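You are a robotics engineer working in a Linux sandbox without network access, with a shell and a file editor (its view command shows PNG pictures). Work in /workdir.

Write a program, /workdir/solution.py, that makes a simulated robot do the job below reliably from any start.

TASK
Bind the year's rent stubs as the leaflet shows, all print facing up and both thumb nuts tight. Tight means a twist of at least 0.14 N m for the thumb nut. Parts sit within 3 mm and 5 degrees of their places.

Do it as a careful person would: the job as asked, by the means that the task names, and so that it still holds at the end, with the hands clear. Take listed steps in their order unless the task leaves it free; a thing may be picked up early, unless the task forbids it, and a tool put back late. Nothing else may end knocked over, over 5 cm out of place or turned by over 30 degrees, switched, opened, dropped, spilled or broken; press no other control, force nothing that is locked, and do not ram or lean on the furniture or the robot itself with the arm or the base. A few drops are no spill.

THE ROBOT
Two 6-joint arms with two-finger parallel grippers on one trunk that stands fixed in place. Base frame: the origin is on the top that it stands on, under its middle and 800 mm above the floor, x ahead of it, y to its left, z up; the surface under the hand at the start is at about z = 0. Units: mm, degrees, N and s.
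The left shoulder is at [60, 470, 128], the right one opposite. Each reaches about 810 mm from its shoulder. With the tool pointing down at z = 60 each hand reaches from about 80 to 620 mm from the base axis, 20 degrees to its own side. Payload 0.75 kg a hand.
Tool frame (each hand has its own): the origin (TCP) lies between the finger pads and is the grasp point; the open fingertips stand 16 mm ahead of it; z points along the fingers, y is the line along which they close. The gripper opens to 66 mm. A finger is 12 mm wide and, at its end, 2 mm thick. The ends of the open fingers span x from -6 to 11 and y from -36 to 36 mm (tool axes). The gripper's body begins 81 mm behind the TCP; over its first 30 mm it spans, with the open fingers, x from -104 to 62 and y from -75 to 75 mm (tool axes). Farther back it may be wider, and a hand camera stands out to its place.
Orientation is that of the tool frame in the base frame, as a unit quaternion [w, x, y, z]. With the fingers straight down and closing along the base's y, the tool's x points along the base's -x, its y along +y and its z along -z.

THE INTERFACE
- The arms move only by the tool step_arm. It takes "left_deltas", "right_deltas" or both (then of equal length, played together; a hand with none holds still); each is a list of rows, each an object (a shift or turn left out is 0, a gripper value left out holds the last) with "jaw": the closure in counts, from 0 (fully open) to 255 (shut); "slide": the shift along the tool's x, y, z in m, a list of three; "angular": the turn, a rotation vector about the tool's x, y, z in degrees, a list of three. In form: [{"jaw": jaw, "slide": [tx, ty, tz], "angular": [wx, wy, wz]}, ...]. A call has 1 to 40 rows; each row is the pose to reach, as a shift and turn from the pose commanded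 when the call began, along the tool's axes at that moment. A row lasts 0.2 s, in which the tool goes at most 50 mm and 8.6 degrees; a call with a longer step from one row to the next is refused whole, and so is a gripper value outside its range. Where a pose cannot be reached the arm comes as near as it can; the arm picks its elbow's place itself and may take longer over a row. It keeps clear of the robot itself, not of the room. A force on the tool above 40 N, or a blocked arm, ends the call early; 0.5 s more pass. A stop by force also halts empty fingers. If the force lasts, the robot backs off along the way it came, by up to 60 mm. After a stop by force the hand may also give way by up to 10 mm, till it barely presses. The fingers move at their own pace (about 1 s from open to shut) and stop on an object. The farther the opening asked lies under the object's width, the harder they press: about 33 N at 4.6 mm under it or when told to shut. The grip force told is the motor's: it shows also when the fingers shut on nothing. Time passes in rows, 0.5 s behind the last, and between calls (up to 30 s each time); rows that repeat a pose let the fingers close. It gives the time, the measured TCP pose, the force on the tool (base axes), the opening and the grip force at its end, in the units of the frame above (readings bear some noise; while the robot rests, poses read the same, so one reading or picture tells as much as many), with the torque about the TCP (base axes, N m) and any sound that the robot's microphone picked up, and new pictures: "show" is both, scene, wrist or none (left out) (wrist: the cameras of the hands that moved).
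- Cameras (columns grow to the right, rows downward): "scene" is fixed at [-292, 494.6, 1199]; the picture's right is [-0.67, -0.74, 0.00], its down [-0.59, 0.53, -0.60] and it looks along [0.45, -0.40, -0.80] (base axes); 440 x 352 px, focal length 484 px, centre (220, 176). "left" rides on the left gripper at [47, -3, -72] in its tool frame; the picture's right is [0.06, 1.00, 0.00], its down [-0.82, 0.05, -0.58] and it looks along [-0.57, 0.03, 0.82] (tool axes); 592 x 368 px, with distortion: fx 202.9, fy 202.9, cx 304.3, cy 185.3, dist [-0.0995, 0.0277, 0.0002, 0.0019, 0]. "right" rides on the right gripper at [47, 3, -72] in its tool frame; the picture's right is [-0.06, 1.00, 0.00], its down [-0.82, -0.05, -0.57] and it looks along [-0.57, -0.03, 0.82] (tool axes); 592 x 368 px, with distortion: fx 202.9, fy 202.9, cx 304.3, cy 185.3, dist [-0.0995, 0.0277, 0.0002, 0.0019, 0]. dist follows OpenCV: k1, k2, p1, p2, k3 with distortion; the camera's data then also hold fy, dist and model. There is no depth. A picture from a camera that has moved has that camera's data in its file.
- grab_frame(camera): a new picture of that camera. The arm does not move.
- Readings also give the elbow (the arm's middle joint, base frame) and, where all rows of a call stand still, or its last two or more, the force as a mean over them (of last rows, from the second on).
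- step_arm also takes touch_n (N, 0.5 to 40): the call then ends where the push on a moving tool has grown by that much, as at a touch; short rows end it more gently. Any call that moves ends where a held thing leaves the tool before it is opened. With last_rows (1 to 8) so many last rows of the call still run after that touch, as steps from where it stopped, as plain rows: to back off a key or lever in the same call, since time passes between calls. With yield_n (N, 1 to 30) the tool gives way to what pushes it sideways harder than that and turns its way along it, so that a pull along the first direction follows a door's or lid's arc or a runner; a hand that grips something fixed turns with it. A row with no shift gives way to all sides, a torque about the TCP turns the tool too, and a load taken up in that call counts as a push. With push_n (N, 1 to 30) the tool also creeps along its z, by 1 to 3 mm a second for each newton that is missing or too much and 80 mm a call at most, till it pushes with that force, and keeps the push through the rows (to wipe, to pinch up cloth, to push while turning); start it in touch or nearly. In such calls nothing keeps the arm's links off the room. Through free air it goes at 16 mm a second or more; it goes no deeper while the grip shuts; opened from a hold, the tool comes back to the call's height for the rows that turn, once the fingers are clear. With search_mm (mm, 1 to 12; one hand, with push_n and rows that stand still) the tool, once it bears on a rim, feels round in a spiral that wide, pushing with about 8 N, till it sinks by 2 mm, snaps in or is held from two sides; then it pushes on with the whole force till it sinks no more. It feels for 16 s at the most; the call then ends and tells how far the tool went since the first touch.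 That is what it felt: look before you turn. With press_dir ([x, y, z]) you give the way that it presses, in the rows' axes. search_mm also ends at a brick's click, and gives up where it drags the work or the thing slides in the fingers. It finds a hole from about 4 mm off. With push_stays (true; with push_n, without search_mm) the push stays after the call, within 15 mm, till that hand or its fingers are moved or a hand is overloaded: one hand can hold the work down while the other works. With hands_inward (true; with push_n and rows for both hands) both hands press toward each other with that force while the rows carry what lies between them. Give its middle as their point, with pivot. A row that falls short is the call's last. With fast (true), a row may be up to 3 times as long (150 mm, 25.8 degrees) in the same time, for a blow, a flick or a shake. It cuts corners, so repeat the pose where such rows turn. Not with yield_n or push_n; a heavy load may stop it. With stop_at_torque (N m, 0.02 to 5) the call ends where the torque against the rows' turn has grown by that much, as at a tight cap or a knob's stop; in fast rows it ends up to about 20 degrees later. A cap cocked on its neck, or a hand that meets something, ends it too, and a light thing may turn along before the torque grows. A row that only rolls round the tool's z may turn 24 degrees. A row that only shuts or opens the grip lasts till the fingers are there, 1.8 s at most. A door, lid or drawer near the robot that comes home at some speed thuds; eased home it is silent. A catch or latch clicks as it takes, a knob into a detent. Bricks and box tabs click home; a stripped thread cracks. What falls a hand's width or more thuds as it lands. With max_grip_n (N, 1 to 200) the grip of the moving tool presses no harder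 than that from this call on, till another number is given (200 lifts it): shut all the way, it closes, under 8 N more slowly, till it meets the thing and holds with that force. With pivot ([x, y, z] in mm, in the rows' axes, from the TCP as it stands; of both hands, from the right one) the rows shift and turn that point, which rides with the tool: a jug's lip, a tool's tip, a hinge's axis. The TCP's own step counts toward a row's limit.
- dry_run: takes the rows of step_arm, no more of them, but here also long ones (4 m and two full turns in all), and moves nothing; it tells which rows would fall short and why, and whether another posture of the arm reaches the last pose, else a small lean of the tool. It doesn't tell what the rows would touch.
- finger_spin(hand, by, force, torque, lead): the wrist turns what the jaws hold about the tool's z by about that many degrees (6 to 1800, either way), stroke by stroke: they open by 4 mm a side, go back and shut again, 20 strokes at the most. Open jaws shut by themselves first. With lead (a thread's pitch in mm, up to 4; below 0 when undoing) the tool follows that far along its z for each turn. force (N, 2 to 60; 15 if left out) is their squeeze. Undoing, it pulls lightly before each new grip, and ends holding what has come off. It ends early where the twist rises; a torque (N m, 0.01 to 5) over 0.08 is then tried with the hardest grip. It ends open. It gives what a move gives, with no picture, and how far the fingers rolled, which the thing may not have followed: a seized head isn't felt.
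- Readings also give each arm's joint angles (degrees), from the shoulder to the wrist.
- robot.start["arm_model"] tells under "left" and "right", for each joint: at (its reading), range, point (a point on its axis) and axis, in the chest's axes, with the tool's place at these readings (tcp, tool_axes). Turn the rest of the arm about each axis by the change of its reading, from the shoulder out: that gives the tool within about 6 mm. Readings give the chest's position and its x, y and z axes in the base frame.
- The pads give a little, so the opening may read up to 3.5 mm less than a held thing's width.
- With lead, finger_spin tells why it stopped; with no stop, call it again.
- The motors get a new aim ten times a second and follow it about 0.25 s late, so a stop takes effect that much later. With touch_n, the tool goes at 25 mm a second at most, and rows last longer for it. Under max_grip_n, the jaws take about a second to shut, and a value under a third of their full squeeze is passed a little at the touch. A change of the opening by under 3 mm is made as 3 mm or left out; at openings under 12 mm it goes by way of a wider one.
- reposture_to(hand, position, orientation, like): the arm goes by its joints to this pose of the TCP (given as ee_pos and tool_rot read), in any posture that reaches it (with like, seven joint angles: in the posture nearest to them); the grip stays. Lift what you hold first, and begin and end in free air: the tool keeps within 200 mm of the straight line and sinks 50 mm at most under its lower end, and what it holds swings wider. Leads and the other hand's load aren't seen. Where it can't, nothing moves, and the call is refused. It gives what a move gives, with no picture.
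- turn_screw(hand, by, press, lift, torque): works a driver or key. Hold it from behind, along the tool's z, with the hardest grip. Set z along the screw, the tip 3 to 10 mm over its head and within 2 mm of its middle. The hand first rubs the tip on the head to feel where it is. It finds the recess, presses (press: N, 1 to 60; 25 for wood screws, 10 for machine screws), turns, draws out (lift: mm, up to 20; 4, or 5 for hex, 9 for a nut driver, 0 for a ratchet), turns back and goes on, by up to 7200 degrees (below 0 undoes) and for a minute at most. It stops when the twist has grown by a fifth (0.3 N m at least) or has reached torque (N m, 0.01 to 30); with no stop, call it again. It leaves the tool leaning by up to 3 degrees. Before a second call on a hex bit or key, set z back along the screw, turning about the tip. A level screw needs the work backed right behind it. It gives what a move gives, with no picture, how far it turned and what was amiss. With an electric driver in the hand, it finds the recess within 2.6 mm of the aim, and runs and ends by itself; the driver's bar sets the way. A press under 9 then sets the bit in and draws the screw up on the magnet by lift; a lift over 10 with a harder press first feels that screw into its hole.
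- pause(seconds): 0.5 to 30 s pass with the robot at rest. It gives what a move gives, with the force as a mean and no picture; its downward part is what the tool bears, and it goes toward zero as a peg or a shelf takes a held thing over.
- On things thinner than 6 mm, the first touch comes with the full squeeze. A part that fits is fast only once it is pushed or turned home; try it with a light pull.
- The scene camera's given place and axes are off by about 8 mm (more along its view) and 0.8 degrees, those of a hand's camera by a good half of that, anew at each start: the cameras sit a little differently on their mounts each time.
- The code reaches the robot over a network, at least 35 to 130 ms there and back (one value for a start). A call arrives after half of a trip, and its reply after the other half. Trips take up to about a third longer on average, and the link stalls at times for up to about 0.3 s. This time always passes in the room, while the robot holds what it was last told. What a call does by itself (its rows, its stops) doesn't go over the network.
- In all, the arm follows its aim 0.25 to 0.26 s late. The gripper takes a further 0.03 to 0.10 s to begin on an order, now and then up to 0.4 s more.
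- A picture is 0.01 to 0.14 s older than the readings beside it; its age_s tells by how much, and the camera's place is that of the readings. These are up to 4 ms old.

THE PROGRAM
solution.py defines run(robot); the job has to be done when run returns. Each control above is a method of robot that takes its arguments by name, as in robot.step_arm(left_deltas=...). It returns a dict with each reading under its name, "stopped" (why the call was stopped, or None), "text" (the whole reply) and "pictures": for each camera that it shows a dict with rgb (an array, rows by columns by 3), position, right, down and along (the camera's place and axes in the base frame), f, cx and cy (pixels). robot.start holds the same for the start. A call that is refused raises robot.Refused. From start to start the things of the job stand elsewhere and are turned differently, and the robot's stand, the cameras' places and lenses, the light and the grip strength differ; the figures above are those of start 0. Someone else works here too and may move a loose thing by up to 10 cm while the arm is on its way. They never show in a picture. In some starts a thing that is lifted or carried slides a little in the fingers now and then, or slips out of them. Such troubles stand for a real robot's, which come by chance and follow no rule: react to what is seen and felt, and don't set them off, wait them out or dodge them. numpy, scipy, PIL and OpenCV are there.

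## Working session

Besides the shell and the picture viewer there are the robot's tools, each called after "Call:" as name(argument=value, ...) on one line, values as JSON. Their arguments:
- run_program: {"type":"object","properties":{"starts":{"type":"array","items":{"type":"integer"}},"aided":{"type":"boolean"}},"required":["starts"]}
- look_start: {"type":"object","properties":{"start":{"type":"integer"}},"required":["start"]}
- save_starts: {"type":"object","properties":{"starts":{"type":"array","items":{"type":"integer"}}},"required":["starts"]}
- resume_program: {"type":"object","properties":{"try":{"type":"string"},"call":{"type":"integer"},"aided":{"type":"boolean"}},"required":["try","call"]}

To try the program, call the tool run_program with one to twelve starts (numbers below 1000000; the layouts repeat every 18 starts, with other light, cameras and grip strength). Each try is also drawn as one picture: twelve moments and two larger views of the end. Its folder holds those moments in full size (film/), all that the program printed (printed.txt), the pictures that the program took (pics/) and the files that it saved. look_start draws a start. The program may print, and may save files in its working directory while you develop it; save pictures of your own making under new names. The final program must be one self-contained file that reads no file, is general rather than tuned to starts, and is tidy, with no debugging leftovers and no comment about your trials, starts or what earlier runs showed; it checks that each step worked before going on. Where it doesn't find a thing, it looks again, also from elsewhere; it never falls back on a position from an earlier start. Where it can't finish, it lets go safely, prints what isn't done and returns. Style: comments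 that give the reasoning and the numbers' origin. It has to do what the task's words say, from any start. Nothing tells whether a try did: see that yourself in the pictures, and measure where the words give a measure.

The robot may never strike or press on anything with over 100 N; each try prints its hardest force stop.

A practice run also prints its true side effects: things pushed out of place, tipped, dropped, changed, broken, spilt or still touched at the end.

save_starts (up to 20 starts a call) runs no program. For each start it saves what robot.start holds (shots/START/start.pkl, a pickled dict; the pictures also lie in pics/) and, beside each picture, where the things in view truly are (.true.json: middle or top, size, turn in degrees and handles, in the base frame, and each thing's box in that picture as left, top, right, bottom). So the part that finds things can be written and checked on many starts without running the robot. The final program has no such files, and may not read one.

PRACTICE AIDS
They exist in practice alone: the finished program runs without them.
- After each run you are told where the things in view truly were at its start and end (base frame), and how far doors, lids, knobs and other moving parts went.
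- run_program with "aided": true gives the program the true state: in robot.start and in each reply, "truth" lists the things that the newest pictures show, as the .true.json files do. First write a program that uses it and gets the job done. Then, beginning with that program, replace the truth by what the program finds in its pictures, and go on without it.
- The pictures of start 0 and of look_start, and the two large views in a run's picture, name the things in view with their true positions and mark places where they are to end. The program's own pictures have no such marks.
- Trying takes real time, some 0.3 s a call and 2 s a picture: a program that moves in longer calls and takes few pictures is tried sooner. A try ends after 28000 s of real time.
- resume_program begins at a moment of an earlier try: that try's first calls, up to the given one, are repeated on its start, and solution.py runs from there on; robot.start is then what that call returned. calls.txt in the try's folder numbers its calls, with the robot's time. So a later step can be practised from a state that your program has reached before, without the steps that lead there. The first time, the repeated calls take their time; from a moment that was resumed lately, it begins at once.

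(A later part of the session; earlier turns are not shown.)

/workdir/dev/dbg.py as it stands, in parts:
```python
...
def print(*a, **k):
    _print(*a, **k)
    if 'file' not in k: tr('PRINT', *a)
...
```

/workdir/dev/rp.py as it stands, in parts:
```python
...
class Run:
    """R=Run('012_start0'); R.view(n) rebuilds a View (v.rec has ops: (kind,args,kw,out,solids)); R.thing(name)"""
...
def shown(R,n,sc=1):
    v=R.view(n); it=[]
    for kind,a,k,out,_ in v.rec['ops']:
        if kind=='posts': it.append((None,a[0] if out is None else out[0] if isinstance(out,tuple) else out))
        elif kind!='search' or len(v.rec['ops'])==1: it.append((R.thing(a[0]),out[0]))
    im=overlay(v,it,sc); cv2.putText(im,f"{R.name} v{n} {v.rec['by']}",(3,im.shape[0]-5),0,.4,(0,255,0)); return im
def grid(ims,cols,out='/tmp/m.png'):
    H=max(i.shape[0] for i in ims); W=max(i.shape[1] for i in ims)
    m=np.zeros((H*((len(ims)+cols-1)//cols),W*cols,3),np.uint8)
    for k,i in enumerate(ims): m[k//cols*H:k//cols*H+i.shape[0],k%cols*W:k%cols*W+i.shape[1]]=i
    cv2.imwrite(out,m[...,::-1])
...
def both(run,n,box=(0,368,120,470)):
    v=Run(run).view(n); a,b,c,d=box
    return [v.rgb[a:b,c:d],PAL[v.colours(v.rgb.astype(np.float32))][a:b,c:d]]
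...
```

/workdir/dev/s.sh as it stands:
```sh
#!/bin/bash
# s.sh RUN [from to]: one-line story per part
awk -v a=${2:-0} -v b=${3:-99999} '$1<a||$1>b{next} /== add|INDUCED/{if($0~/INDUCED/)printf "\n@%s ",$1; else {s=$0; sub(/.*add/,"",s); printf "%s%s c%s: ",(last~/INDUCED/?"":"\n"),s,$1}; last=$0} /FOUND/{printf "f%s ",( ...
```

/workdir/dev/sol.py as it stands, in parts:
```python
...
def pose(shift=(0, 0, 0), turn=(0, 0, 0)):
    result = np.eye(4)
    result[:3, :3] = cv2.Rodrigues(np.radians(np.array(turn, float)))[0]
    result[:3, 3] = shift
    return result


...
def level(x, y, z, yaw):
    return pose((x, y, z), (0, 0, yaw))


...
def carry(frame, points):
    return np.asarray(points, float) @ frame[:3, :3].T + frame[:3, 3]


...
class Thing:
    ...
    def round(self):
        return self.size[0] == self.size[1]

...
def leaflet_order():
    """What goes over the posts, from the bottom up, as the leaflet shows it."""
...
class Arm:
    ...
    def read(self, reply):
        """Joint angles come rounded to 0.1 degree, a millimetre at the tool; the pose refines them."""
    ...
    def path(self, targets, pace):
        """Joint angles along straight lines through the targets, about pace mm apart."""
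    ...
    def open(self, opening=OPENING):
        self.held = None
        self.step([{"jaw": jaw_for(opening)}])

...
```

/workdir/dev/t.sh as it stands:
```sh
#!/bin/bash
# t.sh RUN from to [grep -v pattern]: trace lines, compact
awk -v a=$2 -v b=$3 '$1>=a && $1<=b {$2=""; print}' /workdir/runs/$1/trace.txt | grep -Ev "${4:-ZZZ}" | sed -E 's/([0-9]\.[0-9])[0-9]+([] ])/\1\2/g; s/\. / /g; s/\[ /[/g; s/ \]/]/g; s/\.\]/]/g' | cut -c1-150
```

```bash
cd /workdir && dev/t.sh 049_start62 67 91 | cut -c1-260; cat dev/rp.py
```

```text
67  move r [220 -300 180] err [-0.7 0.4 0.2 0.2 -0.3 -0.2] F [3.2, 3.9, 2.1] w 66.0
67  == add ['pink stub block']
67  == take ['left', 'pink stub block']
68  move l [276 329 72] err [0.2 -1.5 -2.8 0.1 0.1 0.1] F [1.0, 0.2, 2.8] w 66.0
69  SPOT v26 pink stub block True [277.6 321.2 20.3] yaw -75 tilt [0 -0] share 0.97
69  CHOICE (array([38 , 0 , 8.5, 0 , -0 , 180]), array([-10.65, -2.75, 0]))
69  == shift ['left', 'pink stub block']
72  TEXT step_arm stopped in row 19 (left hand): the force on the tool passed its limit at 44 N (the readings are from after the stop); the commanded 
72  move l [287 285 41] err [9.4 -7.4 19.5 -1.9 -2.8 0.4] F [1.4, -2.1, 0.0] w 62.1 STOPPED
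73  move l [297 277 120] err [-0.0 -0.5 -2.3 0.2 0.2 -0.0] F [0.8, -0.1, -4.6] w 62.1
75  move l [276 329 74] err [1.4 0.5 -0.8 0.1 0.3 -0.0] F [0.1, -0.5, 3.3] w 66.0
76  SPOT v27 pink stub block True [277.8 321.1 20.5] yaw -75 tilt [0 -0] share 0.97
76  CHOICE (array([24 , 0 , 8.5, 0 , -0 , -0]), array([-10.65, -2.76, 0]))
76  == shift ['left', 'pink stub block']
78  move l [284 298 42] err [0.6 -1.8 -0.5 0.0 -0.1 -0.1] F [1.3, -0.1, 2.9] w 62.1
79  move l [284 298 42] err [-0.2 -0.6 -0.7 0.1 -0.0 -0.2] F [4.1, -4.5, -3.0] w 62.1
80  move l [284 298 29] err [1.2 -2.5 0.3 -0.1 -0.2 -0.2] F [0.2, -1.8, 3.9] w 61.8
81  shut 51.3 19.1
82  move l [273 295 29] err [-0.1 -1.1 -0.7 -0.0 0.0 0.1] F [-0.1, 0.9, 5.7] w 51.3
84  move l [265 326 74] err [1.3 -0.6 -0.2 0.1 0.0 -0.2] F [-0.7, -1.3, 2.4] w 66.0
85  SPOT v28 pink stub block True [266.2 320 20.5] yaw -74 tilt [0 -0] share 1.00
85  CHOICE (array([0 , 0 , 8.5, 0 , -0 , -0]), array([0., 0., 0]))
87  move l [266 320 42] err [0.2 -1.7 1.1 -0.1 0.0 -0.0] F [0.0, -0.3, 3.3] w 62.1
88  move l [266 320 29] err [0.9 -0.4 0.5 -0.2 -0.0 -0.1] F [-1.1, -1.3, 3.3] w 62.1
89  shut 51.3 19.0
90  move l [266 320 59] err [0.4 -1.1 -0.0 0.0 -0.1 -0.0] F [0.4, 0.3, -5.4] w 51.3
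91  v29 fit pink stub block z 51.0 d [-0.1 0.5 0.0 -0.0 -0.0 -0.0] share 0.97
91  == thread ['left', 'pink stub block', <itertools.cycle object at 0x7f3abba85dc0>]
import sys,pickle,time; sys.path.insert(0,'/workdir/dev')
import numpy as np, cv2
import sol
from sol import *
np.set_printoptions(precision=2, suppress=True, linewidth=200)
def p6(T): return np.r_[T[:3, 3], turn_of(T)]
class Run:
    """R=Run('012_start0'); R.view(n) rebuilds a View (v.rec has ops: (kind,args,kw,out,solids)); R.thing(name)"""
    def __init__(s,run):
        s.name=run; s.dir=f'/workdir/runs/{run}'; s.L,s.V,s.S=pickle.load(open(s.dir+'/log.pkl','rb')); s.start=s.L[0][2]
        s.job=Job(s)
    def thing(s,name):
        if name=='leaflet': return LeafletFoot("leaflet", GREY, (420, 8, 0), 135.0, 0)
        if 'nut' in name: return s.job.nuts[0]
        return [t for t in [s.job.back]+s.job.parts if t.name==name][0]
    def view(s,n,solids=False):
        r=s.V[n]; arm=[a for a in s.job.arms if a.name==r['arm']][0]
        arm.q,arm.width=r['q'],r['width']; arm.balance=np.ones(3); arm.faults=r['faults'] if r['faults'].any() else [x for x in s.V if x['arm']==r['arm']][-1]['faults']
        v=View(arm,dict(r['shot'],rgb=cv2.imread(s.dir+'/v/%03d.png'%n)[...,::-1])); v.rec=r
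        if s.S: arm.balance=[a.get('balance',np.ones(3)) for a in pickle.loads(list(s.S.values())[-1][2])[0] if a['name']==arm.name][0]
        if solids and r['ops']: v.solids+=r['ops'][-1][4]
        return v
def px(u,sc): return tuple(((np.array(u)+.5)*sc-.5).round().astype(int).tolist())
def overlay(view,items=None,sc=2,reach=2):
    im=cv2.resize(view.rgb,None,fx=sc,fy=sc,interpolation=cv2.INTER_CUBIC)
    for thing,frame in items:
        if thing is None:
            for u in view.pixels(carry(frame,TIPS)): cv2.drawMarker(im,px(u,sc),(0,255,0),cv2.MARKER_CROSS,5)
            continue
        pts,found,_=view.trace(thing,frame,reach)
        for u,f in zip(view.pixels(carry(frame,pts)),found):
            cv2.circle(im,px(u,sc),int(sc>1),(0,255,255),-1)
            if np.isfinite(f[0]): cv2.circle(im,px(f,sc),int(sc>1),(255,0,0),-1)
    return im
def shown(R,n,sc=1):
    v=R.view(n); it=[]
    for kind,a,k,out,_ in v.rec['ops']:
        if kind=='posts': it.append((None,a[0] if out is None else out[0] if isinstance(out,tuple) else out))
        elif kind!='search' or len(v.rec['ops'])==1: it.append((R.thing(a[0]),out[0]))
    im=overlay(v,it,sc); cv2.putText(im,f"{R.name} v{n} {v.rec['by']}",(3,im.shape[0]-5),0,.4,(0,255,0)); return im
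def grid(ims,cols,out='/tmp/m.png'):
    H=max(i.shape[0] for i in ims); W=max(i.shape[1] for i in ims)
    m=np.zeros((H*((len(ims)+cols-1)//cols),W*cols,3),np.uint8)
    for k,i in enumerate(ims): m[k//cols*H:k//cols*H+i.shape[0],k%cols*W:k%cols*W+i.shape[1]]=i
    cv2.imwrite(out,m[...,::-1])
PAL=np.array([(150,120,80),(255,255,255),(255,130,180),(110,0,30),(255,255,0),(255,130,0),(0,200,0),(0,80,255)],np.uint8)
if __name__=='__main__':   # rp.py run cols scale n n n
    R=Run(sys.argv[1]); grid([shown(R,int(n),float(sys.argv[3])) for n in sys.argv[4:]],int(sys.argv[2]))
def tipcrops(v,G,reach,sc=6,h=22):
    ims=[]
    for t in carry(G,TIPS):
        p,c=v.tip(t,reach); u=v.pixels(t); o=np.round(u).astype(int)-h
        im=cv2.getRectSubPix(v.rgb,(2*h+1,2*h+1),tuple((o+h).astype(float))); im=cv2.resize(im,None,fx=sc,fy=sc,interpolation=cv2.INTER_CUBIC)
        cv2.drawMarker(im,px(u-o,sc),(0,255,255),cv2.MARKER_CROSS,5)
        a=np.radians(np.arange(0,360,15)); pts=np.concatenate([p+np.c_[r*np.cos(a),r*np.sin(a),0*a-d] for r,d in ((1.5,0),(2.5,1),(2.5,14))])
        cv2.polylines(im,[cv2.convexHull(np.array([px(q-o,sc) for q in v.pixels(pts)]))],True,(0,255,0),1)
        cv2.putText(im,'v%d %.2f'%(v.rec['n'],c),(2,12),0,.45,(255,255,0)); ims.append(im)
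    return ims
def both(run,n,box=(0,368,120,470)):
    v=Run(run).view(n); a,b,c,d=box
    return [v.rgb[a:b,c:d],PAL[v.colours(v.rgb.astype(np.float32))][a:b,c:d]]
def at(run,c,over=False,box=(0,300,150,450),sc=1):
    R=Run(run); n=[n for n,x in enumerate(R.V) if x['call']>=c][0]; a,b,d,e=np.array(box)*sc
    im=(shown(R,n,sc) if over else cv2.resize(R.view(n).rgb,None,fx=sc,fy=sc))[a:b,d:e].copy(); cv2.putText(im,f'{run[4:]} v{n} c{R.V[n]["call"]}',(3,b-a-5),0,.45,(0,255,0)); return im
```

```bash
cd /workdir && python -c "
import sys; sys.path.insert(0,'dev')
from rp import *
R=Run('049_start62')
grid([shown(R,26,1.5),shown(R,0,1.5)],1)
"; grep -n "^72 " runs/049_start62/trace.txt | cut -c1-900
```

```text
(no output)
```

View /tmp/m.png

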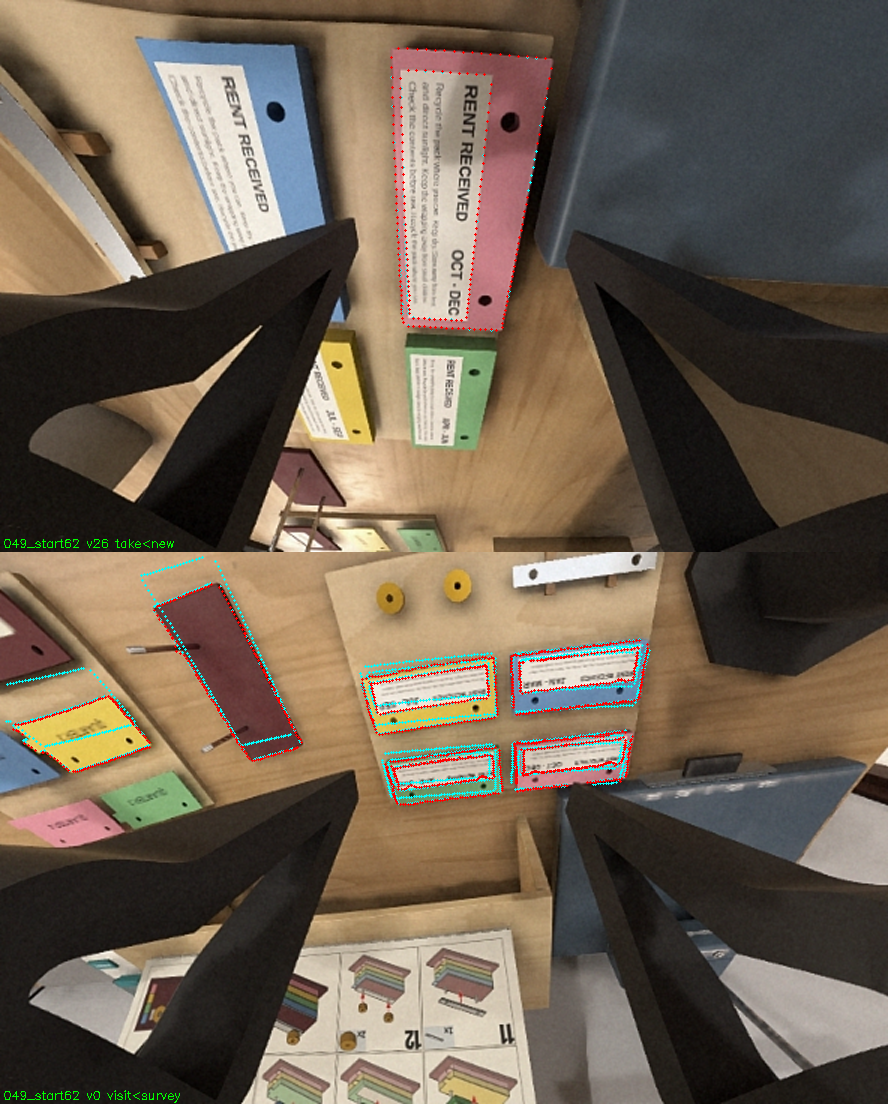

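```bash
cd /workdir && ls -d runs/*_start8 runs/*_start26 runs/*_start44 runs/*_start62; for r in $(ls -d runs/*_start26 runs/*_start44 runs/*_start62); do echo $r; dev/s.sh $(basename $r) | sed -n 2p; done; python - <<'E'
import json,glob
for s in (8,116):
    for f in glob.glob(f'/workdir/shots/{s}/**/*scene.true.json',recursive=True):
        d=json.load(open(f))
        for t in (d if isinstance(d,list) else d.get('things',d)):
            print(s,{k:v for k,v in t.items() if k!='box'} if isinstance(t,dict) else t)
E
```

```text
runs/032_start8
runs/037_start26
runs/042_start44
runs/045_start62
runs/049_start62
runs/037_start26
 ['pink stub block'] c67: sh thr83 IN1 
runs/042_start44
 ['pink stub block'] c67: c sh c thr84 IN1 
runs/045_start62
 ['pink stub block'] c67: c sh c thr84 m IN1 
runs/049_start62
 ['pink stub block'] c67: c sh FORCE c sh c thr91 DROP f c thr112 IN1 
8 {'name': 'binder back', 'centre': [232.0, -30.0, 37.0], 'size': [150.0, 68.0, 75.0], 'yaw': -159.0, 'tilt': 0, 'foot_top_z': [0.0, 75.0]}
8 {'name': 'stub block', 'centre': [273.0, 318.0, 14.0], 'size': [120.0, 52.0, 11.0], 'yaw': -76.0, 'tilt': 0, 'foot_top_z': [8.0, 19.0]}
8 {'name': 'divider', 'centre': [426.0, -304.0, 16.0], 'size': [129.0, 52.0, 2.0], 'yaw': -68.0, 'tilt': 0, 'foot_top_z': [15.0, 17.0]}
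8 {'name': 'stub block', 'centre': [227.0, 166.0, 14.0], 'size': [120.0, 52.0, 11.0], 'yaw': -76.0, 'tilt': 0, 'foot_top_z': [8.0, 19.0]}
8 {'name': 'divider', 'centre': [299.0, -208.0, 16.0], 'size': [129.0, 52.0, 2.0], 'yaw': -68.0, 'tilt': 0, 'foot_top_z': [15.0, 17.0]}
8 {'name': 'stub block', 'centre': [307.0, 187.0, 14.0], 'size': [120.0, 52.0, 11.0], 'yaw': -76.0, 'tilt': 0, 'foot_top_z': [8.0, 19.0]}
8 {'name': 'divider', 'centre': [376.0, -177.0, 16.0], 'size': [129.0, 52.0, 2.0], 'yaw': -68.0, 'tilt': 0, 'foot_top_z': [15.0, 17.0]}
8 {'name': 'stub block', 'centre': [193.0, 298.0, 14.0], 'size': [120.0, 52.0, 11.0], 'yaw': -76.0, 'tilt': 0, 'foot_top_z': [8.0, 19.0]}
8 {'name': 'divider', 'centre': [349.0, -335.0, 16.0], 'size': [129.0, 52.0, 2.0], 'yaw': -68.0, 'tilt': 0, 'foot_top_z': [15.0, 17.0]}
8 {'name': 'binder cover', 'centre': [220.0, -235.0, 17.0], 'size': [120.0, 52.0, 3.0], 'yaw': -68.0, 'tilt': 0, 'foot_top_z': [15.0, 18.0]}
8 {'name': 'clamp bar', 'centre': [112.0, 277.0, 17.0], 'size': [112.0, 14.0, 4.0], 'yaw': -76.0, 'tilt': 0, 'foot_top_z': [15.0, 19.0]}
8 {'name': 'thumb nut', 'centre': [137.0, 180.0, 15.0], 'size': [22.0, 22.0, 14.0], 'yaw': -76.0, 'tilt': 0, 'foot_top_z': [8.0, 22.0]}
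8 {'name': 'thumb nut', 'centre': [151.0, 127.0, 15.0], 'size': [22.0, 22.0, 14.0], 'yaw': -76.0, 'tilt': 0, 'foot_top_z': [8.0, 22.0]}
8 {'name': 'binder leaflet', 'centre': [547.0, 85.0, 268.0], 'size': [420.0, 193.0, 265.0], 'yaw': -74.0, 'tilt': 0, 'foot_top_z': [135.0, 400.0]}
8 {'name': 'leaflet riser', 'centre': [529.0, 80.0, 68.0], 'size': [500.0, 220.0, 135.0], 'yaw': -74.0, 'tilt': 0, 'foot_top_z': [0.0, 135.0]}
8 {'name': 'divider board', 'centre': [323.0, -269.0, 8.0], 'size': [280.0, 222.0, 15.0], 'yaw': -68.0, 'tilt': 0, 'foot_top_z': [0.0, 15.0]}
116 {'name': 'binder back', 'centre': [232.0, -30.0, 37.0], 'size': [150.0, 68.0, 75.0], 'yaw': -159.0, 'tilt': 0, 'foot_top_z': [0.0, 75.0]}
116 {'name': 'stub block', 'centre': [273.0, 318.0, 14.0], 'size': [120.0, 52.0, 11.0], 'yaw': -76.0, 'tilt': 0, 'foot_top_z': [8.0, 19.0]}
116 {'name': 'divider', 'centre': [426.0, -304.0, 16.0], 'size': [129.0, 52.0, 2.0], 'yaw': -68.0, 'tilt': 0, 'foot_top_z': [15.0, 17.0]}
116 {'name': 'stub block', 'centre': [227.0, 166.0, 14.0], 'size': [120.0, 52.0, 11.0], 'yaw': -76.0, 'tilt': 0, 'foot_top_z': [8.0, 19.0]}
116 {'name': 'divider', 'centre': [299.0, -208.0, 16.0], 'size': [129.0, 52.0, 2.0], 'yaw': -68.0, 'tilt': 0, 'foot_top_z': [15.0, 17.0]}
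116 {'name': 'stub block', 'centre': [307.0, 187.0, 14.0], 'size': [120.0, 52.0, 11.0], 'yaw': -76.0, 'tilt': 0, 'foot_top_z': [8.0, 19.0]}
116 {'name': 'divider', 'centre': [376.0, -177.0, 16.0], 'size': [129.0, 52.0, 2.0], 'yaw': -68.0, 'tilt': 0, 'foot_top_z': [15.0, 17.0]}
116 {'name': 'stub block', 'centre': [193.0, 298.0, 14.0], 'size': [120.0, 52.0, 11.0], 'yaw': -76.0, 'tilt': 0, 'foot_top_z': [8.0, 19.0]}
116 {'name': 'divider', 'centre': [349.0, -335.0, 16.0], 'size': [129.0, 52.0, 2.0], 'yaw': -68.0, 'tilt': 0, 'foot_top_z': [15.0, 17.0]}
116 {'name': 'binder cover', 'centre': [220.0, -235.0, 17.0], 'size': [120.0, 52.0, 3.0], 'yaw': -68.0, 'tilt': 0, 'foot_top_z': [15.0, 18.0]}
116 {'name': 'clamp bar', 'centre': [112.0, 277.0, 17.0], 'size': [112.0, 14.0, 4.0], 'yaw': -76.0, 'tilt': 0, 'foot_top_z': [15.0, 19.0]}
116 {'name': 'thumb nut', 'centre': [137.0, 180.0, 15.0], 'size': [22.0, 22.0, 14.0], 'yaw': -76.0, 'tilt': 0, 'foot_top_z': [8.0, 22.0]}
116 {'name': 'thumb nut', 'centre': [151.0, 127.0, 15.0], 'size': [22.0, 22.0, 14.0], 'yaw': -76.0, 'tilt': 0, 'foot_top_z': [8.0, 22.0]}
116 {'name': 'binder leaflet', 'centre': [547.0, 85.0, 268.0], 'size': [420.0, 193.0, 265.0], 'yaw': -74.0, 'tilt': 0, 'foot_top_z': [135.0, 400.0]}
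116 {'name': 'divider board', 'centre': [323.0, -269.0, 8.0], 'size': [280.0, 222.0, 15.0], 'yaw': -68.0, 'tilt': 0, 'foot_top_z': [0.0, 15.0]}
116 {'name': 'leaflet riser', 'centre': [529.0, 80.0, 68.0], 'size': [500.0, 220.0, 135.0], 'yaw': -74.0, 'tilt': 0, 'foot_top_z': [0.0, 135.0]}
```

```bash
cd /workdir && grep -h "passed its limit" runs/04[2-9]*/trace.txt | cut -c1-120 | wc -l; for f in runs/04[2-6]*/trace.txt; do n=$(grep -c "passed its limit" $f); [ $n -gt 0 ] && echo $f $n; done; grep "TEXT" runs/049_start62/trace.txt | head -2 | cut -c1-900
```

```text
4
runs/046_start64/trace.txt 3
  72  151.9 TEXT step_arm stopped in row 19 (left hand): the force on the tool passed its limit at 44 N (the readings are from after the stop); the commanded pose is now the measured one
  94  187.6 TEXT step_arm heard: thud
```

```bash
cd /workdir && for r in 042_start44 045_start62; do dev/t.sh $r 67 84 | cut -c1-200; done; python -c "
import sys; sys.path.insert(0,'dev')
from rp import *
ims=[]
for r in ('042_start44','045_start62','049_start62'):
    ims+=both(r,26,(0,260,180,480))
grid(ims,4)
"; ls runs/049_start62 runs/049_start62/film; ls shots/8/pics
```

```text
67  move r [220 -300 180] err [0.8 -1.2 1.4 0.3 -0.3 -0.3] F [3.3, 3.4, 1.4] w 66.0
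67  == add ['pink stub block']
67  == take ['left', 'pink stub block']
68  move l [276 329 72] err [0.0 0.3 -1.6 -0.0 -0.0 -0.2] F [0.2, -1.2, 3.0] w 66.0
69  SPOT v26 pink stub block True [278.4 321.2 21.2] yaw -75 tilt [0 -0] share 1.00
69  CHOICE (array([35.22, 0 , 8.78, -15.69, 0 , 179.3]), array([-10.65, -2.76, 0]))
69  == shift ['left', 'pink stub block']
72  move l [287 287 43] err [0.0 -1.2 -0.5 -0.1 0.1 -0.3] F [0.4, -0.2, 3.2] w 62.0
73  move l [287 287 30] err [0.8 0.2 -0.2 -0.1 -0.1 -0.2] F [-0.4, -1.4, 3.4] w 62.0
74  shut 51.6 19.1
75  move l [277 284 30] err [1.7 -1.0 -0.3 0.0 -0.0 -0.1] F [1.3, 1.0, 2.8] w 51.6
77  move l [266 326 75] err [1.6 0.1 -0.9 0.2 0.0 -0.1] F [0.7, -1.0, 3.7] w 65.6
78  SPOT v27 pink stub block True [269.7 317 20.9] yaw -75 tilt [0 -0] share 1.00
78  CHOICE (array([-0 , 0 , 8.5, 0 , -0 , -0]), array([0., 0., 0]))
80  move l [270 317 42] err [0.6 -0.1 -1.1 -0.0 0.1 0.1] F [-0.2, -0.2, 3.6] w 61.6
81  move l [270 317 29] err [0.5 0.2 -0.9 -0.0 0.1 0.2] F [0.9, 0.3, 2.4] w 61.6
82  shut 51.2 17.9
83  move l [270 317 59] err [0.5 0.1 0.8 -0.0 -0.0 0.2] F [1.6, 0.4, -4.9] w 51.2
84  v28 fit pink stub block z 53.1 d [0.3 0.5 -0.0 0.0 -0.2 0.0] share 1.00
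84  == thread ['left', 'pink stub block', <itertools.cycle object at 0x7f5e9d39e6c0>]
67  move r [220 -300 180] err [-0.2 0.7 0.1 0.0 -0.1 0.2] F [3.1, 4.7, 2.2] w 66.0
67  == add ['pink stub block']
67  == take ['left', 'pink stub block']
68  move l [276 329 72] err [0.1 -0.8 -3.0 0.1 0.1 0.0] F [-0.2, -0.9, 2.8] w 66.0
69  SPOT v26 pink stub block True [277.3 320.9 20.4] yaw -75 tilt [0 -0] share 0.98
69  CHOICE (array([35.22, -0 , 8.78, -15.69, 0 , 179.3]), array([-10.65, -2.76, 0]))
69  == shift ['left', 'pink stub block']
72  move l [286 287 42] err [0.2 -0.8 -0.0 0.0 0.0 0.1] F [0.2, 0.2, 3.5] w 62.1
73  move l [286 287 29] err [1.2 -0.7 -1.2 0.1 -0.0 0.0] F [-0.7, -0.6, 3.0] w 62.1
74  shut 51.6 19.0
75  move l [276 284 29] err [-0.5 0.0 -0.9 0.1 -0.1 -0.2] F [1.0, 0.9, 2.4] w 51.6
77  move l [265 326 74] err [-0.1 0.1 -0.4 -0.0 -0.0 0.2] F [-0.2, 0.9, 3.4] w 65.7
78  SPOT v27 pink stub block True [265.2 319.4 20.4] yaw -75 tilt [0 -0] share 0.99
78  CHOICE (array([0 , 0 , 8.5, 0 , -0 , -0]), array([0., 0., 0]))
80  move l [265 319 41] err [0.2 -1.4 -0.6 0.0 0.2 0.0] F [0.8, 0.5, 2.9] w 61.5
81  move l [265 319 29] err [0.7 -0.7 -0.6 0.0 0.1 -0.1] F [-0.7, -1.5, 2.5] w 61.5
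82  shut 51.3 18.8
83  move l [265 319 59] err [2.0 -1.6 -0.5 -0.1 0.0 0.3] F [-0.3, -0.2, -4.8] w 51.3
84  v28 fit pink stub block z 51.2 d [-0.1 0.6 -0.0 -0.1 -0.0 -0.1] share 0.97
84  == thread ['left', 'pink stub block', <itertools.cycle object at 0x7fe8f846c300>]
runs/049_start62:
calls.txt
film
film.png
log.pkl
pics
printed.txt
solution.py
trace.txt
v

runs/049_start62/film:
00_0s.png
01_38s.png
02_97s.png
03_147s.png
04_219s.png
05_309s.png
06_484s.png
07_666s.png
08_819s.png
09_959s.png
10_1179s.png
11_1334s.png
000_left.json
000_left.png
000_left.true.json
000_right.json
000_right.png
000_right.true.json
000_scene.json
000_scene.png
000_scene.true.json
```

View /tmp/m.png

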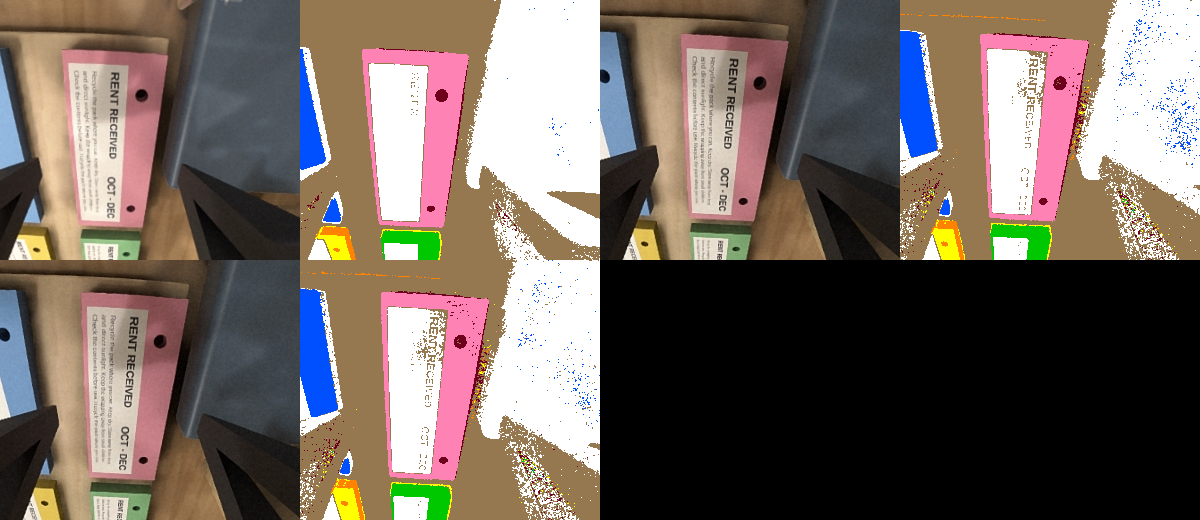

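```bash
cd /workdir && cat dev/dbg.py | head -120; grep -h -i "riser" runs/049_start62/trace.txt | head
```

```text
# ======================= development only =======================
import pickle, time, traceback, sys, os, glob
np.set_printoptions(precision=2, suppress=True, linewidth=200)
cv2.setNumThreads(1)
LOG = []; VIEWS = []; STATES = {}; NOW = [0.0]; JOB = []
TR = open('trace.txt', 'w')
def tr(*a): print('%4d %6.1f' % (len(LOG) - 1, NOW[0]), *a, file=TR, flush=True)
def p6(T): return np.r_[T[:3, 3], turn_of(T)]
def _pack(rep):
    rep = dict(rep)
    rep['pictures'] = {k: dict(v, rgb=None) for k, v in (rep.get('pictures') or {}).items()}
    return rep
class Spy:
    def __init__(s, robot):
        NOW[0] = robot.start['time_s']; s.r = robot; s.start = robot.start; s.Refused = robot.Refused; LOG.append(('start', {}, _pack(robot.start)))
    def __getattr__(s, name):
        def f(**kw):
            rep = getattr(s.r, name)(**kw); LOG.append((name, kw, _pack(rep))); NOW[0] = rep.get('time_s', NOW[0])
            if name != 'grab_frame':
                extra = [l for l in rep['text'].split('\n') if l.strip() and not l.startswith(('left_', 'right_', 'chest', 'time')) and 'allow a turn' not in l and 'stops so far' not in l]
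                if extra or rep['stopped']: tr('TEXT', name, ' | '.join(extra))
            return rep
        return f
def _wrap(cls, name, after, before=None):
    old = getattr(cls, name)
    def new(self, *a, **k):
        if before: before(self, *a, **k)
        out = old(self, *a, **k); after(out, self, *a, **k); return out
    setattr(cls, name, new)
def _view(out, v, arm, shot):
    v.rec = dict(n=len(VIEWS), call=len(LOG) - 1, arm=arm.name, q=v.q, width=v.width, faults=arm.faults.copy(), ops=[], by=sys._getframe(3).f_code.co_name + '<' + sys._getframe(4).f_code.co_name,
                 held=arm.held and arm.held.name, grip=None if arm.grip is None else arm.grip.copy(), stack=len(JOB[0].stack), back=JOB[0].back.pose,
                 shot=dict(shot, rgb=None))
    os.makedirs('v', exist_ok=True); cv2.imwrite('v/%03d.png' % len(VIEWS), v.rgb[..., ::-1]); VIEWS.append(v.rec)
_wrap(View, '__init__', _view)
def _op(kind):
    def f(out, v, *a, **k):
        args = [x.name if isinstance(x, Thing) else x for x in a]
        v.rec['ops'].append((kind, args, k, out, v.solids[2:]))
        if sys._getframe(2).f_code.co_name in ('sight', 'spot') or kind == 'fit' and len(v.rec['ops']) == 2 and v.rec['ops'][0][0] == 'fit' and norm(gap(v.rec['ops'][0][3][0], out[0])) < .5: return
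        if kind == 'search': tr('v%d search' % v.rec['n'], args[0], 'down' * a[0].face_down, p6(out[0])[[0, 1, 5]], 'match %.2f' % out[1])
        elif kind == 'fit': tr('v%d fit' % v.rec['n'], args[0], 'z %.1f' % out[0][2, 3], 'd', p6(inv(a[1]) @ out[0]), 'share %.2f' % out[1])
        else: tr('v%d' % v.rec['n'], kind, None if out is None else p6(inv(a[0]) @ out)[[0, 1, 5]], np.round([v.tip(t, a[1])[1] for t in carry(a[0], TIPS)], 2))
    return f
_wrap(Job, 'spot', lambda out, job, v, t: tr('SPOT', 'v%d' % v.rec['n'], t.name, out, 'down' * t.face_down, t.pose[:3, 3], 'yaw %.0f' % yaw_of(t.pose), 'tilt', np.degrees(t.pose[2, :2]).round(), 'share %.2f' % max([o[3][1] for o in v.rec['ops'] if o[0] == 'fit'], default=0)))
for _n in ('search', 'fit', 'posts', 'bores'):
    if hasattr(View, _n): _wrap(View, _n, _op(_n))
def _move(out, arm, *t, **k):
    tr('   move', arm.name[0], t[-1][:3, 3].round(0), 'err', gap(t[-1], arm.tool), 'F', LOG[-1][2].get(arm.name + '_force'), 'w', arm.width, '' if out else 'STOPPED')
    LOG[-1][2]['dbg'] = dict(arm=arm.name, want=arm.joints_for(t[-1], arm.q), q=arm.q, aim=arm.aim, lead=arm.lead.copy())
_wrap(Arm, 'move', _move)
_wrap(Arm, 'shut', lambda out, arm, *f: tr('   shut', arm.width, LOG[-1][2][arm.name + '_finger_force']))
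_wrap(Arm, 'roll', lambda out, arm, q, a: tr('   roll %.0f -> %.1f twist %.2f push %.1f w %.1f' % (a, arm.q[5], arm.twist, arm.push, arm.width), arm.tool[:3, 3], '' if out else 'STOPPED'))
_wrap(Job, 'stroke', lambda out, job, arm, nut, tw: tr('STROKE', out, np.array(tw[-6:]), 'fric %.3f' % np.mean(arm.idle)))
_wrap(Job, 'confirm', lambda out, job, arm, part: tr('INPLACE', part.name, int(out)))
_nut_rest = nut_rest
def nut_rest(views, around):
    out = _nut_rest(views, around)
    for v in views: v.rec['nut'] = around
    tr('REST v%d' % views[0].rec['n'], out[0], p6(out[1])[[0, 1, 2, 5]], 'from', around, '%.2f' % out[2])
    t = [e[2]['truth'] for e in LOG if e[2].get('truth')]
    if t: tr('TRUTH', [(x['centre'], x.get('tilt')) for x in t[-1] if 'nut' in x['name']])
    return out
def _stage(name):
    def before(job, *a, **k):
        tr('==', name, [getattr(x, 'name', x) for x in a if not isinstance(x, (np.ndarray, View))])
        if name in ('add', 'fetch_binder', 'run_down', 'tighten'):
            robots = [arm.robot for arm in job.arms]
            STATES[NOW[0]] = (name, len(LOG) - 1, pickle.dumps(([{k: v for k, v in arm.__dict__.items() if k not in ('robot', 'held', 'pair')} for arm in job.arms],
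                [t.pose for t in [job.back] + job.parts], len(job.stack), {k: v for k, v in job.__dict__.items() if k not in ('arms', 'back', 'parts', 'stack', 'bar', 'nuts', 'bound_bar') and not callable(v)})))
    _wrap(Job, name, lambda *a, **k: None, before)
for _n in ('survey', 'fetch_binder', 'add', 'take', 'draw_out', 'thread', 'find', 'tighten', 'hold_down', 'push_along', 'shift', 'put_back', 'give_up', 'sight_in', 'right_up', 'hand_over'):
    if hasattr(Job, _n): _stage(_n)
_wrap(Job, '__init__', lambda out, job, r: None, lambda job, r: JOB.append(job))
_print = print
def print(*a, **k):
    _print(*a, **k)
    if 'file' not in k: tr('PRINT', *a)
def _restore(job, robot):
    """on resume: finds the earlier run by its robot time and loads the job's state"""
    t = robot.start['time_s']
    for key, (name, call, blob, start) in RESUME.items():
        if abs(key[0] - t) < 3 and np.allclose(key[1], robot.start['left_ee_pos'] + robot.start['right_ee_pos'], atol=3): break
    else: raise SystemError('no state for %s' % t)
    arms, poses, n, rest = pickle.loads(blob)
    for arm, d in zip(job.arms, arms): arm.balance = np.ones(3); arm.__dict__.update(d); arm.read(robot.start)
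    for th, p in zip([job.back] + job.parts, poses): th.pose = p
    job.stack = ([job.back] + job.parts)[:n]; job.__dict__.update(rest)
    job.survey = lambda: None
    for th in job.parts:
        if th in job.stack or name == 'fasten' and th is job.parts[n - 1]: th.home = th.pose
    if name != 'fetch_binder':
        def once(): del job.fetch_binder
        job.fetch_binder = once
    if job.corrections: job.sight_in = lambda *a: None
    if name == 'fasten':
        for a in job.arms: a.aim_known = False; a.aim = a.aim_for(a.q, 0)
    add = job.add; job.add = lambda part: part in job.stack or add(part)
_run = run
def run(robot):
    spy = Spy(robot)
    if robot.start['time_s'] > 1:
        spy.start = min(RESUME.items(), key=lambda kv: abs(kv[0][0] - robot.start['time_s']))[1][3]; LOG[0] = ('start', {}, spy.start)
        _wrap(Job, '__init__', lambda out, job, r: _restore(job, robot))
    try:
        _run(spy)
    finally:
        pickle.dump((LOG, VIEWS, STATES), open('log.pkl', 'wb')); print('cpu %.0f' % time.process_time())
_wrap(Job, 'rub_down', lambda out, job, arm, part: tr('== rub%d' % out))
_wrap(Job, 'sunk', lambda out, job, arm: tr('SUNK', arm.held.name, round(out, 1)))
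_wrap(Job, 'choose', lambda out, job, arm, t, v, n: tr('CHOICE', None if out[0] is None else (p6(inv(t.pose) @ out[0] @ DOWN), out[1])))
_wrap(Job, 'find', lambda out, job, arm, t: tr('FOUND', t.name, None if t.pose is None else p6(t.pose)[[0, 1, 5]], 'down' if t.face_down else 'up'))
```

```bash
cd /workdir && cat > dev/riser_err.py <<'E'
import sys,glob,json,pickle; sys.path.insert(0,'/workdir/dev')
from rp import *
def truth(s):
    d=json.load(open(f'/workdir/shots/{s%18}/pics/000_scene.true.json'))
    return d if isinstance(d,list) else d.get('things',d)
rows=[]
for f in sorted(glob.glob('/workdir/runs/04[2-9]_*/log.pkl')):
    run=f.split('/')[-2]; s=int(run.split('start')[1].split('_')[0])
    L,V,S=pickle.load(open(f,'rb'))
    if not S: continue
    try: arms,poses,n,rest=pickle.loads(list(S.values())[0][2])
    except Exception as e: print(run,e); continue
    T=truth(s); R=[t for t in T if t['name']=='leaflet riser'][0]
    RT=level(*R['centre'][:2],135,R['yaw'])
    parts=leaflet_order(); out=[]
    for k,side in enumerate((1,-1)):
        sol_=rest['riser'][2*k]
        # planes: +x,+y,+z,-x,-y,-z
        offs=[]
        for p,P in zip(parts[:8],poses[1:9]):
            if p.side!=side or P is None: continue
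            c=[t for t in T if t['name']==('stub block' if side==1 else 'divider')]
            cen=carry(P,(4.5*(side==-1),0,0))
            t=min(c,key=lambda t:norm(np.array(t['centre'][:2])-cen[:2])); offs.append((P[0,3],cen[:2]-t['centre'][:2]))
        off=np.mean([o for _,o in sorted(offs,key=lambda o:-o[0])[:2]],axis=0)
        corner=carry(RT,(-250*side,-110,0))+np.r_[off,0]; mid=carry(RT,(-100*side,-110,0))+np.r_[off,0]
        d=sol_[:,:3]@corner+sol_[:,3]; dm=sol_[:,:3]@mid+sol_[:,3]
        out+=[-d[4],-dm[4],-d[3 if side==1 else 0]]
    rows.append(out); print(run,s%18,np.round(out,1))
rows=np.array(rows); print(np.median(rows,0),rows.std(0))
E
python dev/riser_err.py
```

```text
Traceback (most recent call last):
  File "/workdir/dev/riser_err.py", line 13, in <module>
    T=truth(s); R=[t for t in T if t['name']=='leaflet riser'][0]
                  ~~~~~~~~~~~~~~~~~~~~~~~~~~~~~~~~~~~~~~~~~~~~^^^
IndexError: list index out of range
```

```bash
cd /workdir && python - <<'E'
s=open('dev/riser_err.py').read()
s=s.replace("""    d=json.load(open(f'/workdir/shots/{s%18}/pics/000_scene.true.json'))
    return d if isinstance(d,list) else d.get('things',d)""","""    out=[]
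    for k in range(s%18,120,18):
        for f in glob.glob(f'/workdir/shots/{k}/pics/*.true.json'):
            d=json.load(open(f)); out+=d if isinstance(d,list) else d.get('things',d)
    return out""").replace("T=truth(s); R=[t for t in T if t['name']=='leaflet riser'][0]","T=truth(s); R=[t for t in T if t['name']=='leaflet riser']\n    if not R: print(run,'no truth'); continue\n    R=R[0]")
open('dev/riser_err.py','w').write(s)
E
python dev/riser_err.py
```

```text
042_start27 no truth
042_start31 13 [3.6 4.9 7.7 7.8 6.5 3.6]
042_start32 no truth
042_start36 no truth
042_start44 8 [5.4 2.7 3.1 3.4 6.  9. ]
042_start48 no truth
042_start51 15 [3.8 3.8 2.9 7.2 7.2 8.9]
042_start53 no truth
043_start29 11 [8.9 7.6 4.7 1.6 2.9 9.7]
043_start37 no truth
043_start38 2 [6.7 6.7 6.2 7.3 7.3 1.3]
043_start39 no truth
043_start40 no truth
043_start41 no truth
043_start42 6 [-0.9  3.  10.3  5.8  1.8  7. ]
043_start43 no truth
044_start43 no truth
044_start45 no truth
044_start46 10 [4.9 4.9 1.5 4.8 4.8 7. ]
044_start47 11 [ 6.6  5.3  4.7  1.4  2.7 11.5]
044_start49 13 [8.  5.4 4.  6.1 8.7 3.5]
044_start50 no truth
044_start52 no truth
044_start54 no truth
045_start55 no truth
045_start56 2 [3.9 3.9 7.4 6.  6.  2.8]
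045_start57 no truth
045_start58 no truth
045_start59 no truth
045_start60 6 [0.8 4.8 9.3 6.9 3.  2. ]
045_start61 no truth
045_start62 8 [ 7.9  5.3  6.   3.6  6.2 11.4]
046_start63 no truth
046_start64 10 [4.  7.9 6.7 5.7 1.8 4.6]
046_start65 11 [10.3  9.   4.8  1.8  3.1 11.2]
046_start66 no truth
046_start67 13 [3.5 4.8 6.5 6.6 5.2 4.6]
046_start68 no truth
046_start69 15 [3.8 3.8 4.6 7.7 7.7 6.4]
046_start70 no truth
047_start67 13 [3.5 4.8 6.5 6.6 5.2 4.6]
048_start64 10 [4.5 4.5 5.5 6.4 6.4 2.7]
048_start67 13 [5.1 6.4 6.4 8.  6.7 2.8]
049_start60 6 [-0.4  3.5 11.4  7.   3.1 -0.5]
049_start62 8 [  6.4   3.8 -15.3   5.2   7.8  10.7]
049_start63 no truth
049_start65 11 [12.  10.7  3.   1.2  2.5  9.5]
[4.73 4.84 5.77 6.04 5.61 5.51] [3.1  1.95 5.   2.16 2.1  3.6 ]
```

```bash
cd /workdir && python - <<'E'
s=open('dev/riser_err.py').read()
s=s.replace("t['name']=='leaflet riser'","t['name']=='binder leaflet'").replace("RT=level(*R['centre'][:2],135,R['yaw'])","RT=level(*R['centre'][:2],135,R['yaw'])@pose((0,-18.7,0))").replace("04[2-9]_*","0[34]*_*")
open('dev/riser_err.py','w').write(s)
E
python dev/riser_err.py 2>&1 | awk '$1>"036"' | tail -75 | paste - - ; grep -n "leaflet" runs/049_start62/trace.txt runs/045_start62/trace.txt; python -c "
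import sys; sys.path.insert(0,'dev')
from rp import *
grid(both('049_start62',2,(0,368,0,592))+both('045_start62',2,(0,368,0,592)),2)
"
```

```text
036_start1 1 [3.9 2.6 8.7 4.2 5.5 3.6]	036_start12 12 [7.2 5.9 3.3 4.1 5.4 7.6]
036_start15 15 [3.8 3.8 8.  9.2 9.2 9. ]	036_start17 17 [5.8 4.5 5.5 4.9 6.2 6.4]
037_start18 0 [3.4 4.7 5.2 3.9 2.6 5.9]	037_start22 4 [6.2 4.9 9.3 3.5 4.8 8.1]
037_start26 8 [5.8 3.2 7.5 3.4 6.  4.8]	037_start28 10 [5.9 5.9 5.8 7.4 7.4 0.5]
037_start30 12 [5.8 4.5 3.8 3.9 5.2 7. ]	037_start33 15 [4.5 4.5 7.5 6.3 6.3 8.1]
037_start34 16 [ 5.5  5.5 11.2  5.1  5.1 10.3]	037_start35 17 [6.4 5.1 5.3 3.8 5.1 6.6]
039_start101 11 [8.2 6.9 1.7 2.5 3.8 8.1]	039_start112 4 [9.3 8.  5.9 6.7 8.  4.1]
039_start19 1 [ 0.8  3.5 14.   6.5  3.9  0.3]	039_start20 2 [4.3 4.3 5.9 5.2 5.2 3.8]
039_start21 3 [4.7 4.7 9.6 6.1 6.1 2.1]	039_start23 5 [3.8 5.1 6.7 7.  5.7 5.4]
039_start24 6 [-0.   3.9 10.9  6.2  2.3  2.3]	039_start25 7 [5.8 4.5 6.7 4.7 6.  2. ]
040_start25 7 [5.8 4.5 6.7 4.7 6.  2. ]	041_start19 1 [ 3.   5.6 13.4  7.3  4.6  1.4]
041_start25 7 [5.9 4.6 5.1 4.6 5.9 1.9]	042_start27 9 [7.3 7.3 5.8 2.9 2.9 2.5]
042_start31 13 [2.9 4.2 8.  7.1 5.8 3.3]	042_start32 14 [10.7  8.1 -1.1  3.   5.6 12. ]
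042_start36 0 [3.1 4.4 5.6 3.8 2.5 5.8]	042_start44 8 [5.3 2.7 3.2 3.4 6.  8.9]
042_start48 12 [ 5.6  4.3  3.5  2.1  3.4 11.3]	042_start51 15 [4.1 4.1 3.5 7.6 7.6 8.2]
042_start53 17 [6.2 4.9 5.8 5.1 6.4 5.9]	043_start29 11 [ 9.3  8.   3.7  1.9  3.3 10.7]
043_start37 1 [ 1.4  4.  12.1  7.3  4.7  0.8]	043_start38 2 [6.  6.  5.8 6.6 6.6 1.7]
043_start39 3 [ 2.9  2.9  6.4  7.6  7.6 -0.7]	043_start40 4 [8.1 6.8 5.6 3.4 4.7 2.4]
043_start41 5 [1.6 2.9 9.4 4.6 3.3 6.9]	043_start42 6 [-0.6  3.4 11.   6.1  2.2  6.3]
043_start43 7 [7.4 6.1 6.8 4.6 6.  4.3]	044_start43 7 [8.4 7.1 5.8 4.4 5.7 4.9]
044_start45 9 [3.8 3.8 8.5 4.6 4.6 2.2]	044_start46 10 [5.3 5.3 2.1 5.2 5.2 6.4]
044_start47 11 [ 7.   5.7  3.7  1.8  3.1 12.5]	044_start49 13 [7.3 4.7 4.3 5.4 8.  3.2]
044_start50 14 [ 8.6  9.9  5.   5.4  4.1 13.6]	044_start52 16 [5.9 5.9 4.7 3.3 3.3 9.4]
044_start54 0 [1.6 2.9 3.7 5.6 4.3 3.7]	045_start55 1 [10.2  8.9  3.9  2.6  3.9  4.8]
045_start56 2 [3.2 3.2 7.1 5.3 5.3 3.2]	045_start57 3 [ 3.6  3.6 11.9  8.2  8.2  1.9]
045_start58 4 [7.3 6.  7.5 0.5 1.8 6.4]	045_start59 5 [ 0.5  1.8 11.   5.4  4.1  7.1]
045_start60 6 [1.2 5.1 9.9 7.2 3.3 1.3]	045_start61 7 [7.  5.7 3.6 2.3 3.6 4.2]
045_start62 8 [ 7.9  5.3  6.2  3.5  6.2 11.3]	046_start63 9 [4.4 4.4 7.  2.4 2.4 4. ]
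046_start64 10 [4.3 8.3 7.4 6.  2.1 4. ]	046_start65 11 [10.7  9.4  3.8  2.2  3.5 12.2]
046_start66 12 [3.5 2.2 4.7 4.4 5.7 9.1]	046_start67 13 [2.8 4.1 6.9 5.9 4.5 4.3]
046_start68 14 [10.4  7.7  3.1  5.   7.6  9.2]	046_start69 15 [4.1 4.1 5.3 8.  8.  5.8]
046_start70 16 [11.7  7.8  3.7  4.2  8.2  9.4]	047_start67 13 [2.8 4.1 6.9 5.9 4.5 4.3]
048_start64 10 [4.8 4.8 6.2 6.7 6.7 2. ]	048_start67 13 [4.4 5.7 6.7 7.3 6.  2.5]
049_start60 6 [-0.1  3.8 12.   7.3  3.4 -1.2]	049_start62 8 [  6.4   3.8 -15.1   5.1   7.8  10.5]
049_start63 9 [4.2 4.2 6.9 4.2 4.2 2.5]	049_start65 11 [12.4 11.1  2.   1.6  2.9 10.5]
[4.74 4.5  5.88 4.63 5.06 4.85] [3.88 3.26 5.58 3.66 3.61 5.82]	
runs/049_start62/trace.txt:28:  48   74.1 v2 search leaflet  [474.  46. -73.] match 0.86
runs/049_start62/trace.txt:29:  48   74.1 v12 search leaflet  [466.  58. -73.] match 0.82
runs/049_start62/trace.txt:30:  48   74.1 v2 search leaflet  [419.28 229.52 -73.  ] match 0.83
runs/049_start62/trace.txt:31:  48   74.1 v12 search leaflet  [ 520.72 -125.52  -73.  ] match 0.93
runs/045_start62/trace.txt:28:  48   74.6 v2 search leaflet [472.  48. -73.] match 0.91
runs/045_start62/trace.txt:29:  48   74.6 v12 search leaflet [470.  50. -73.] match 0.82
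runs/045_start62/trace.txt:30:  48   74.6 v2 search leaflet [411.28 249.52 -73.  ] match 0.81
runs/045_start62/trace.txt:31:  48   74.6 v12 search leaflet [ 522.72 -125.52  -73.  ] match 0.94
```

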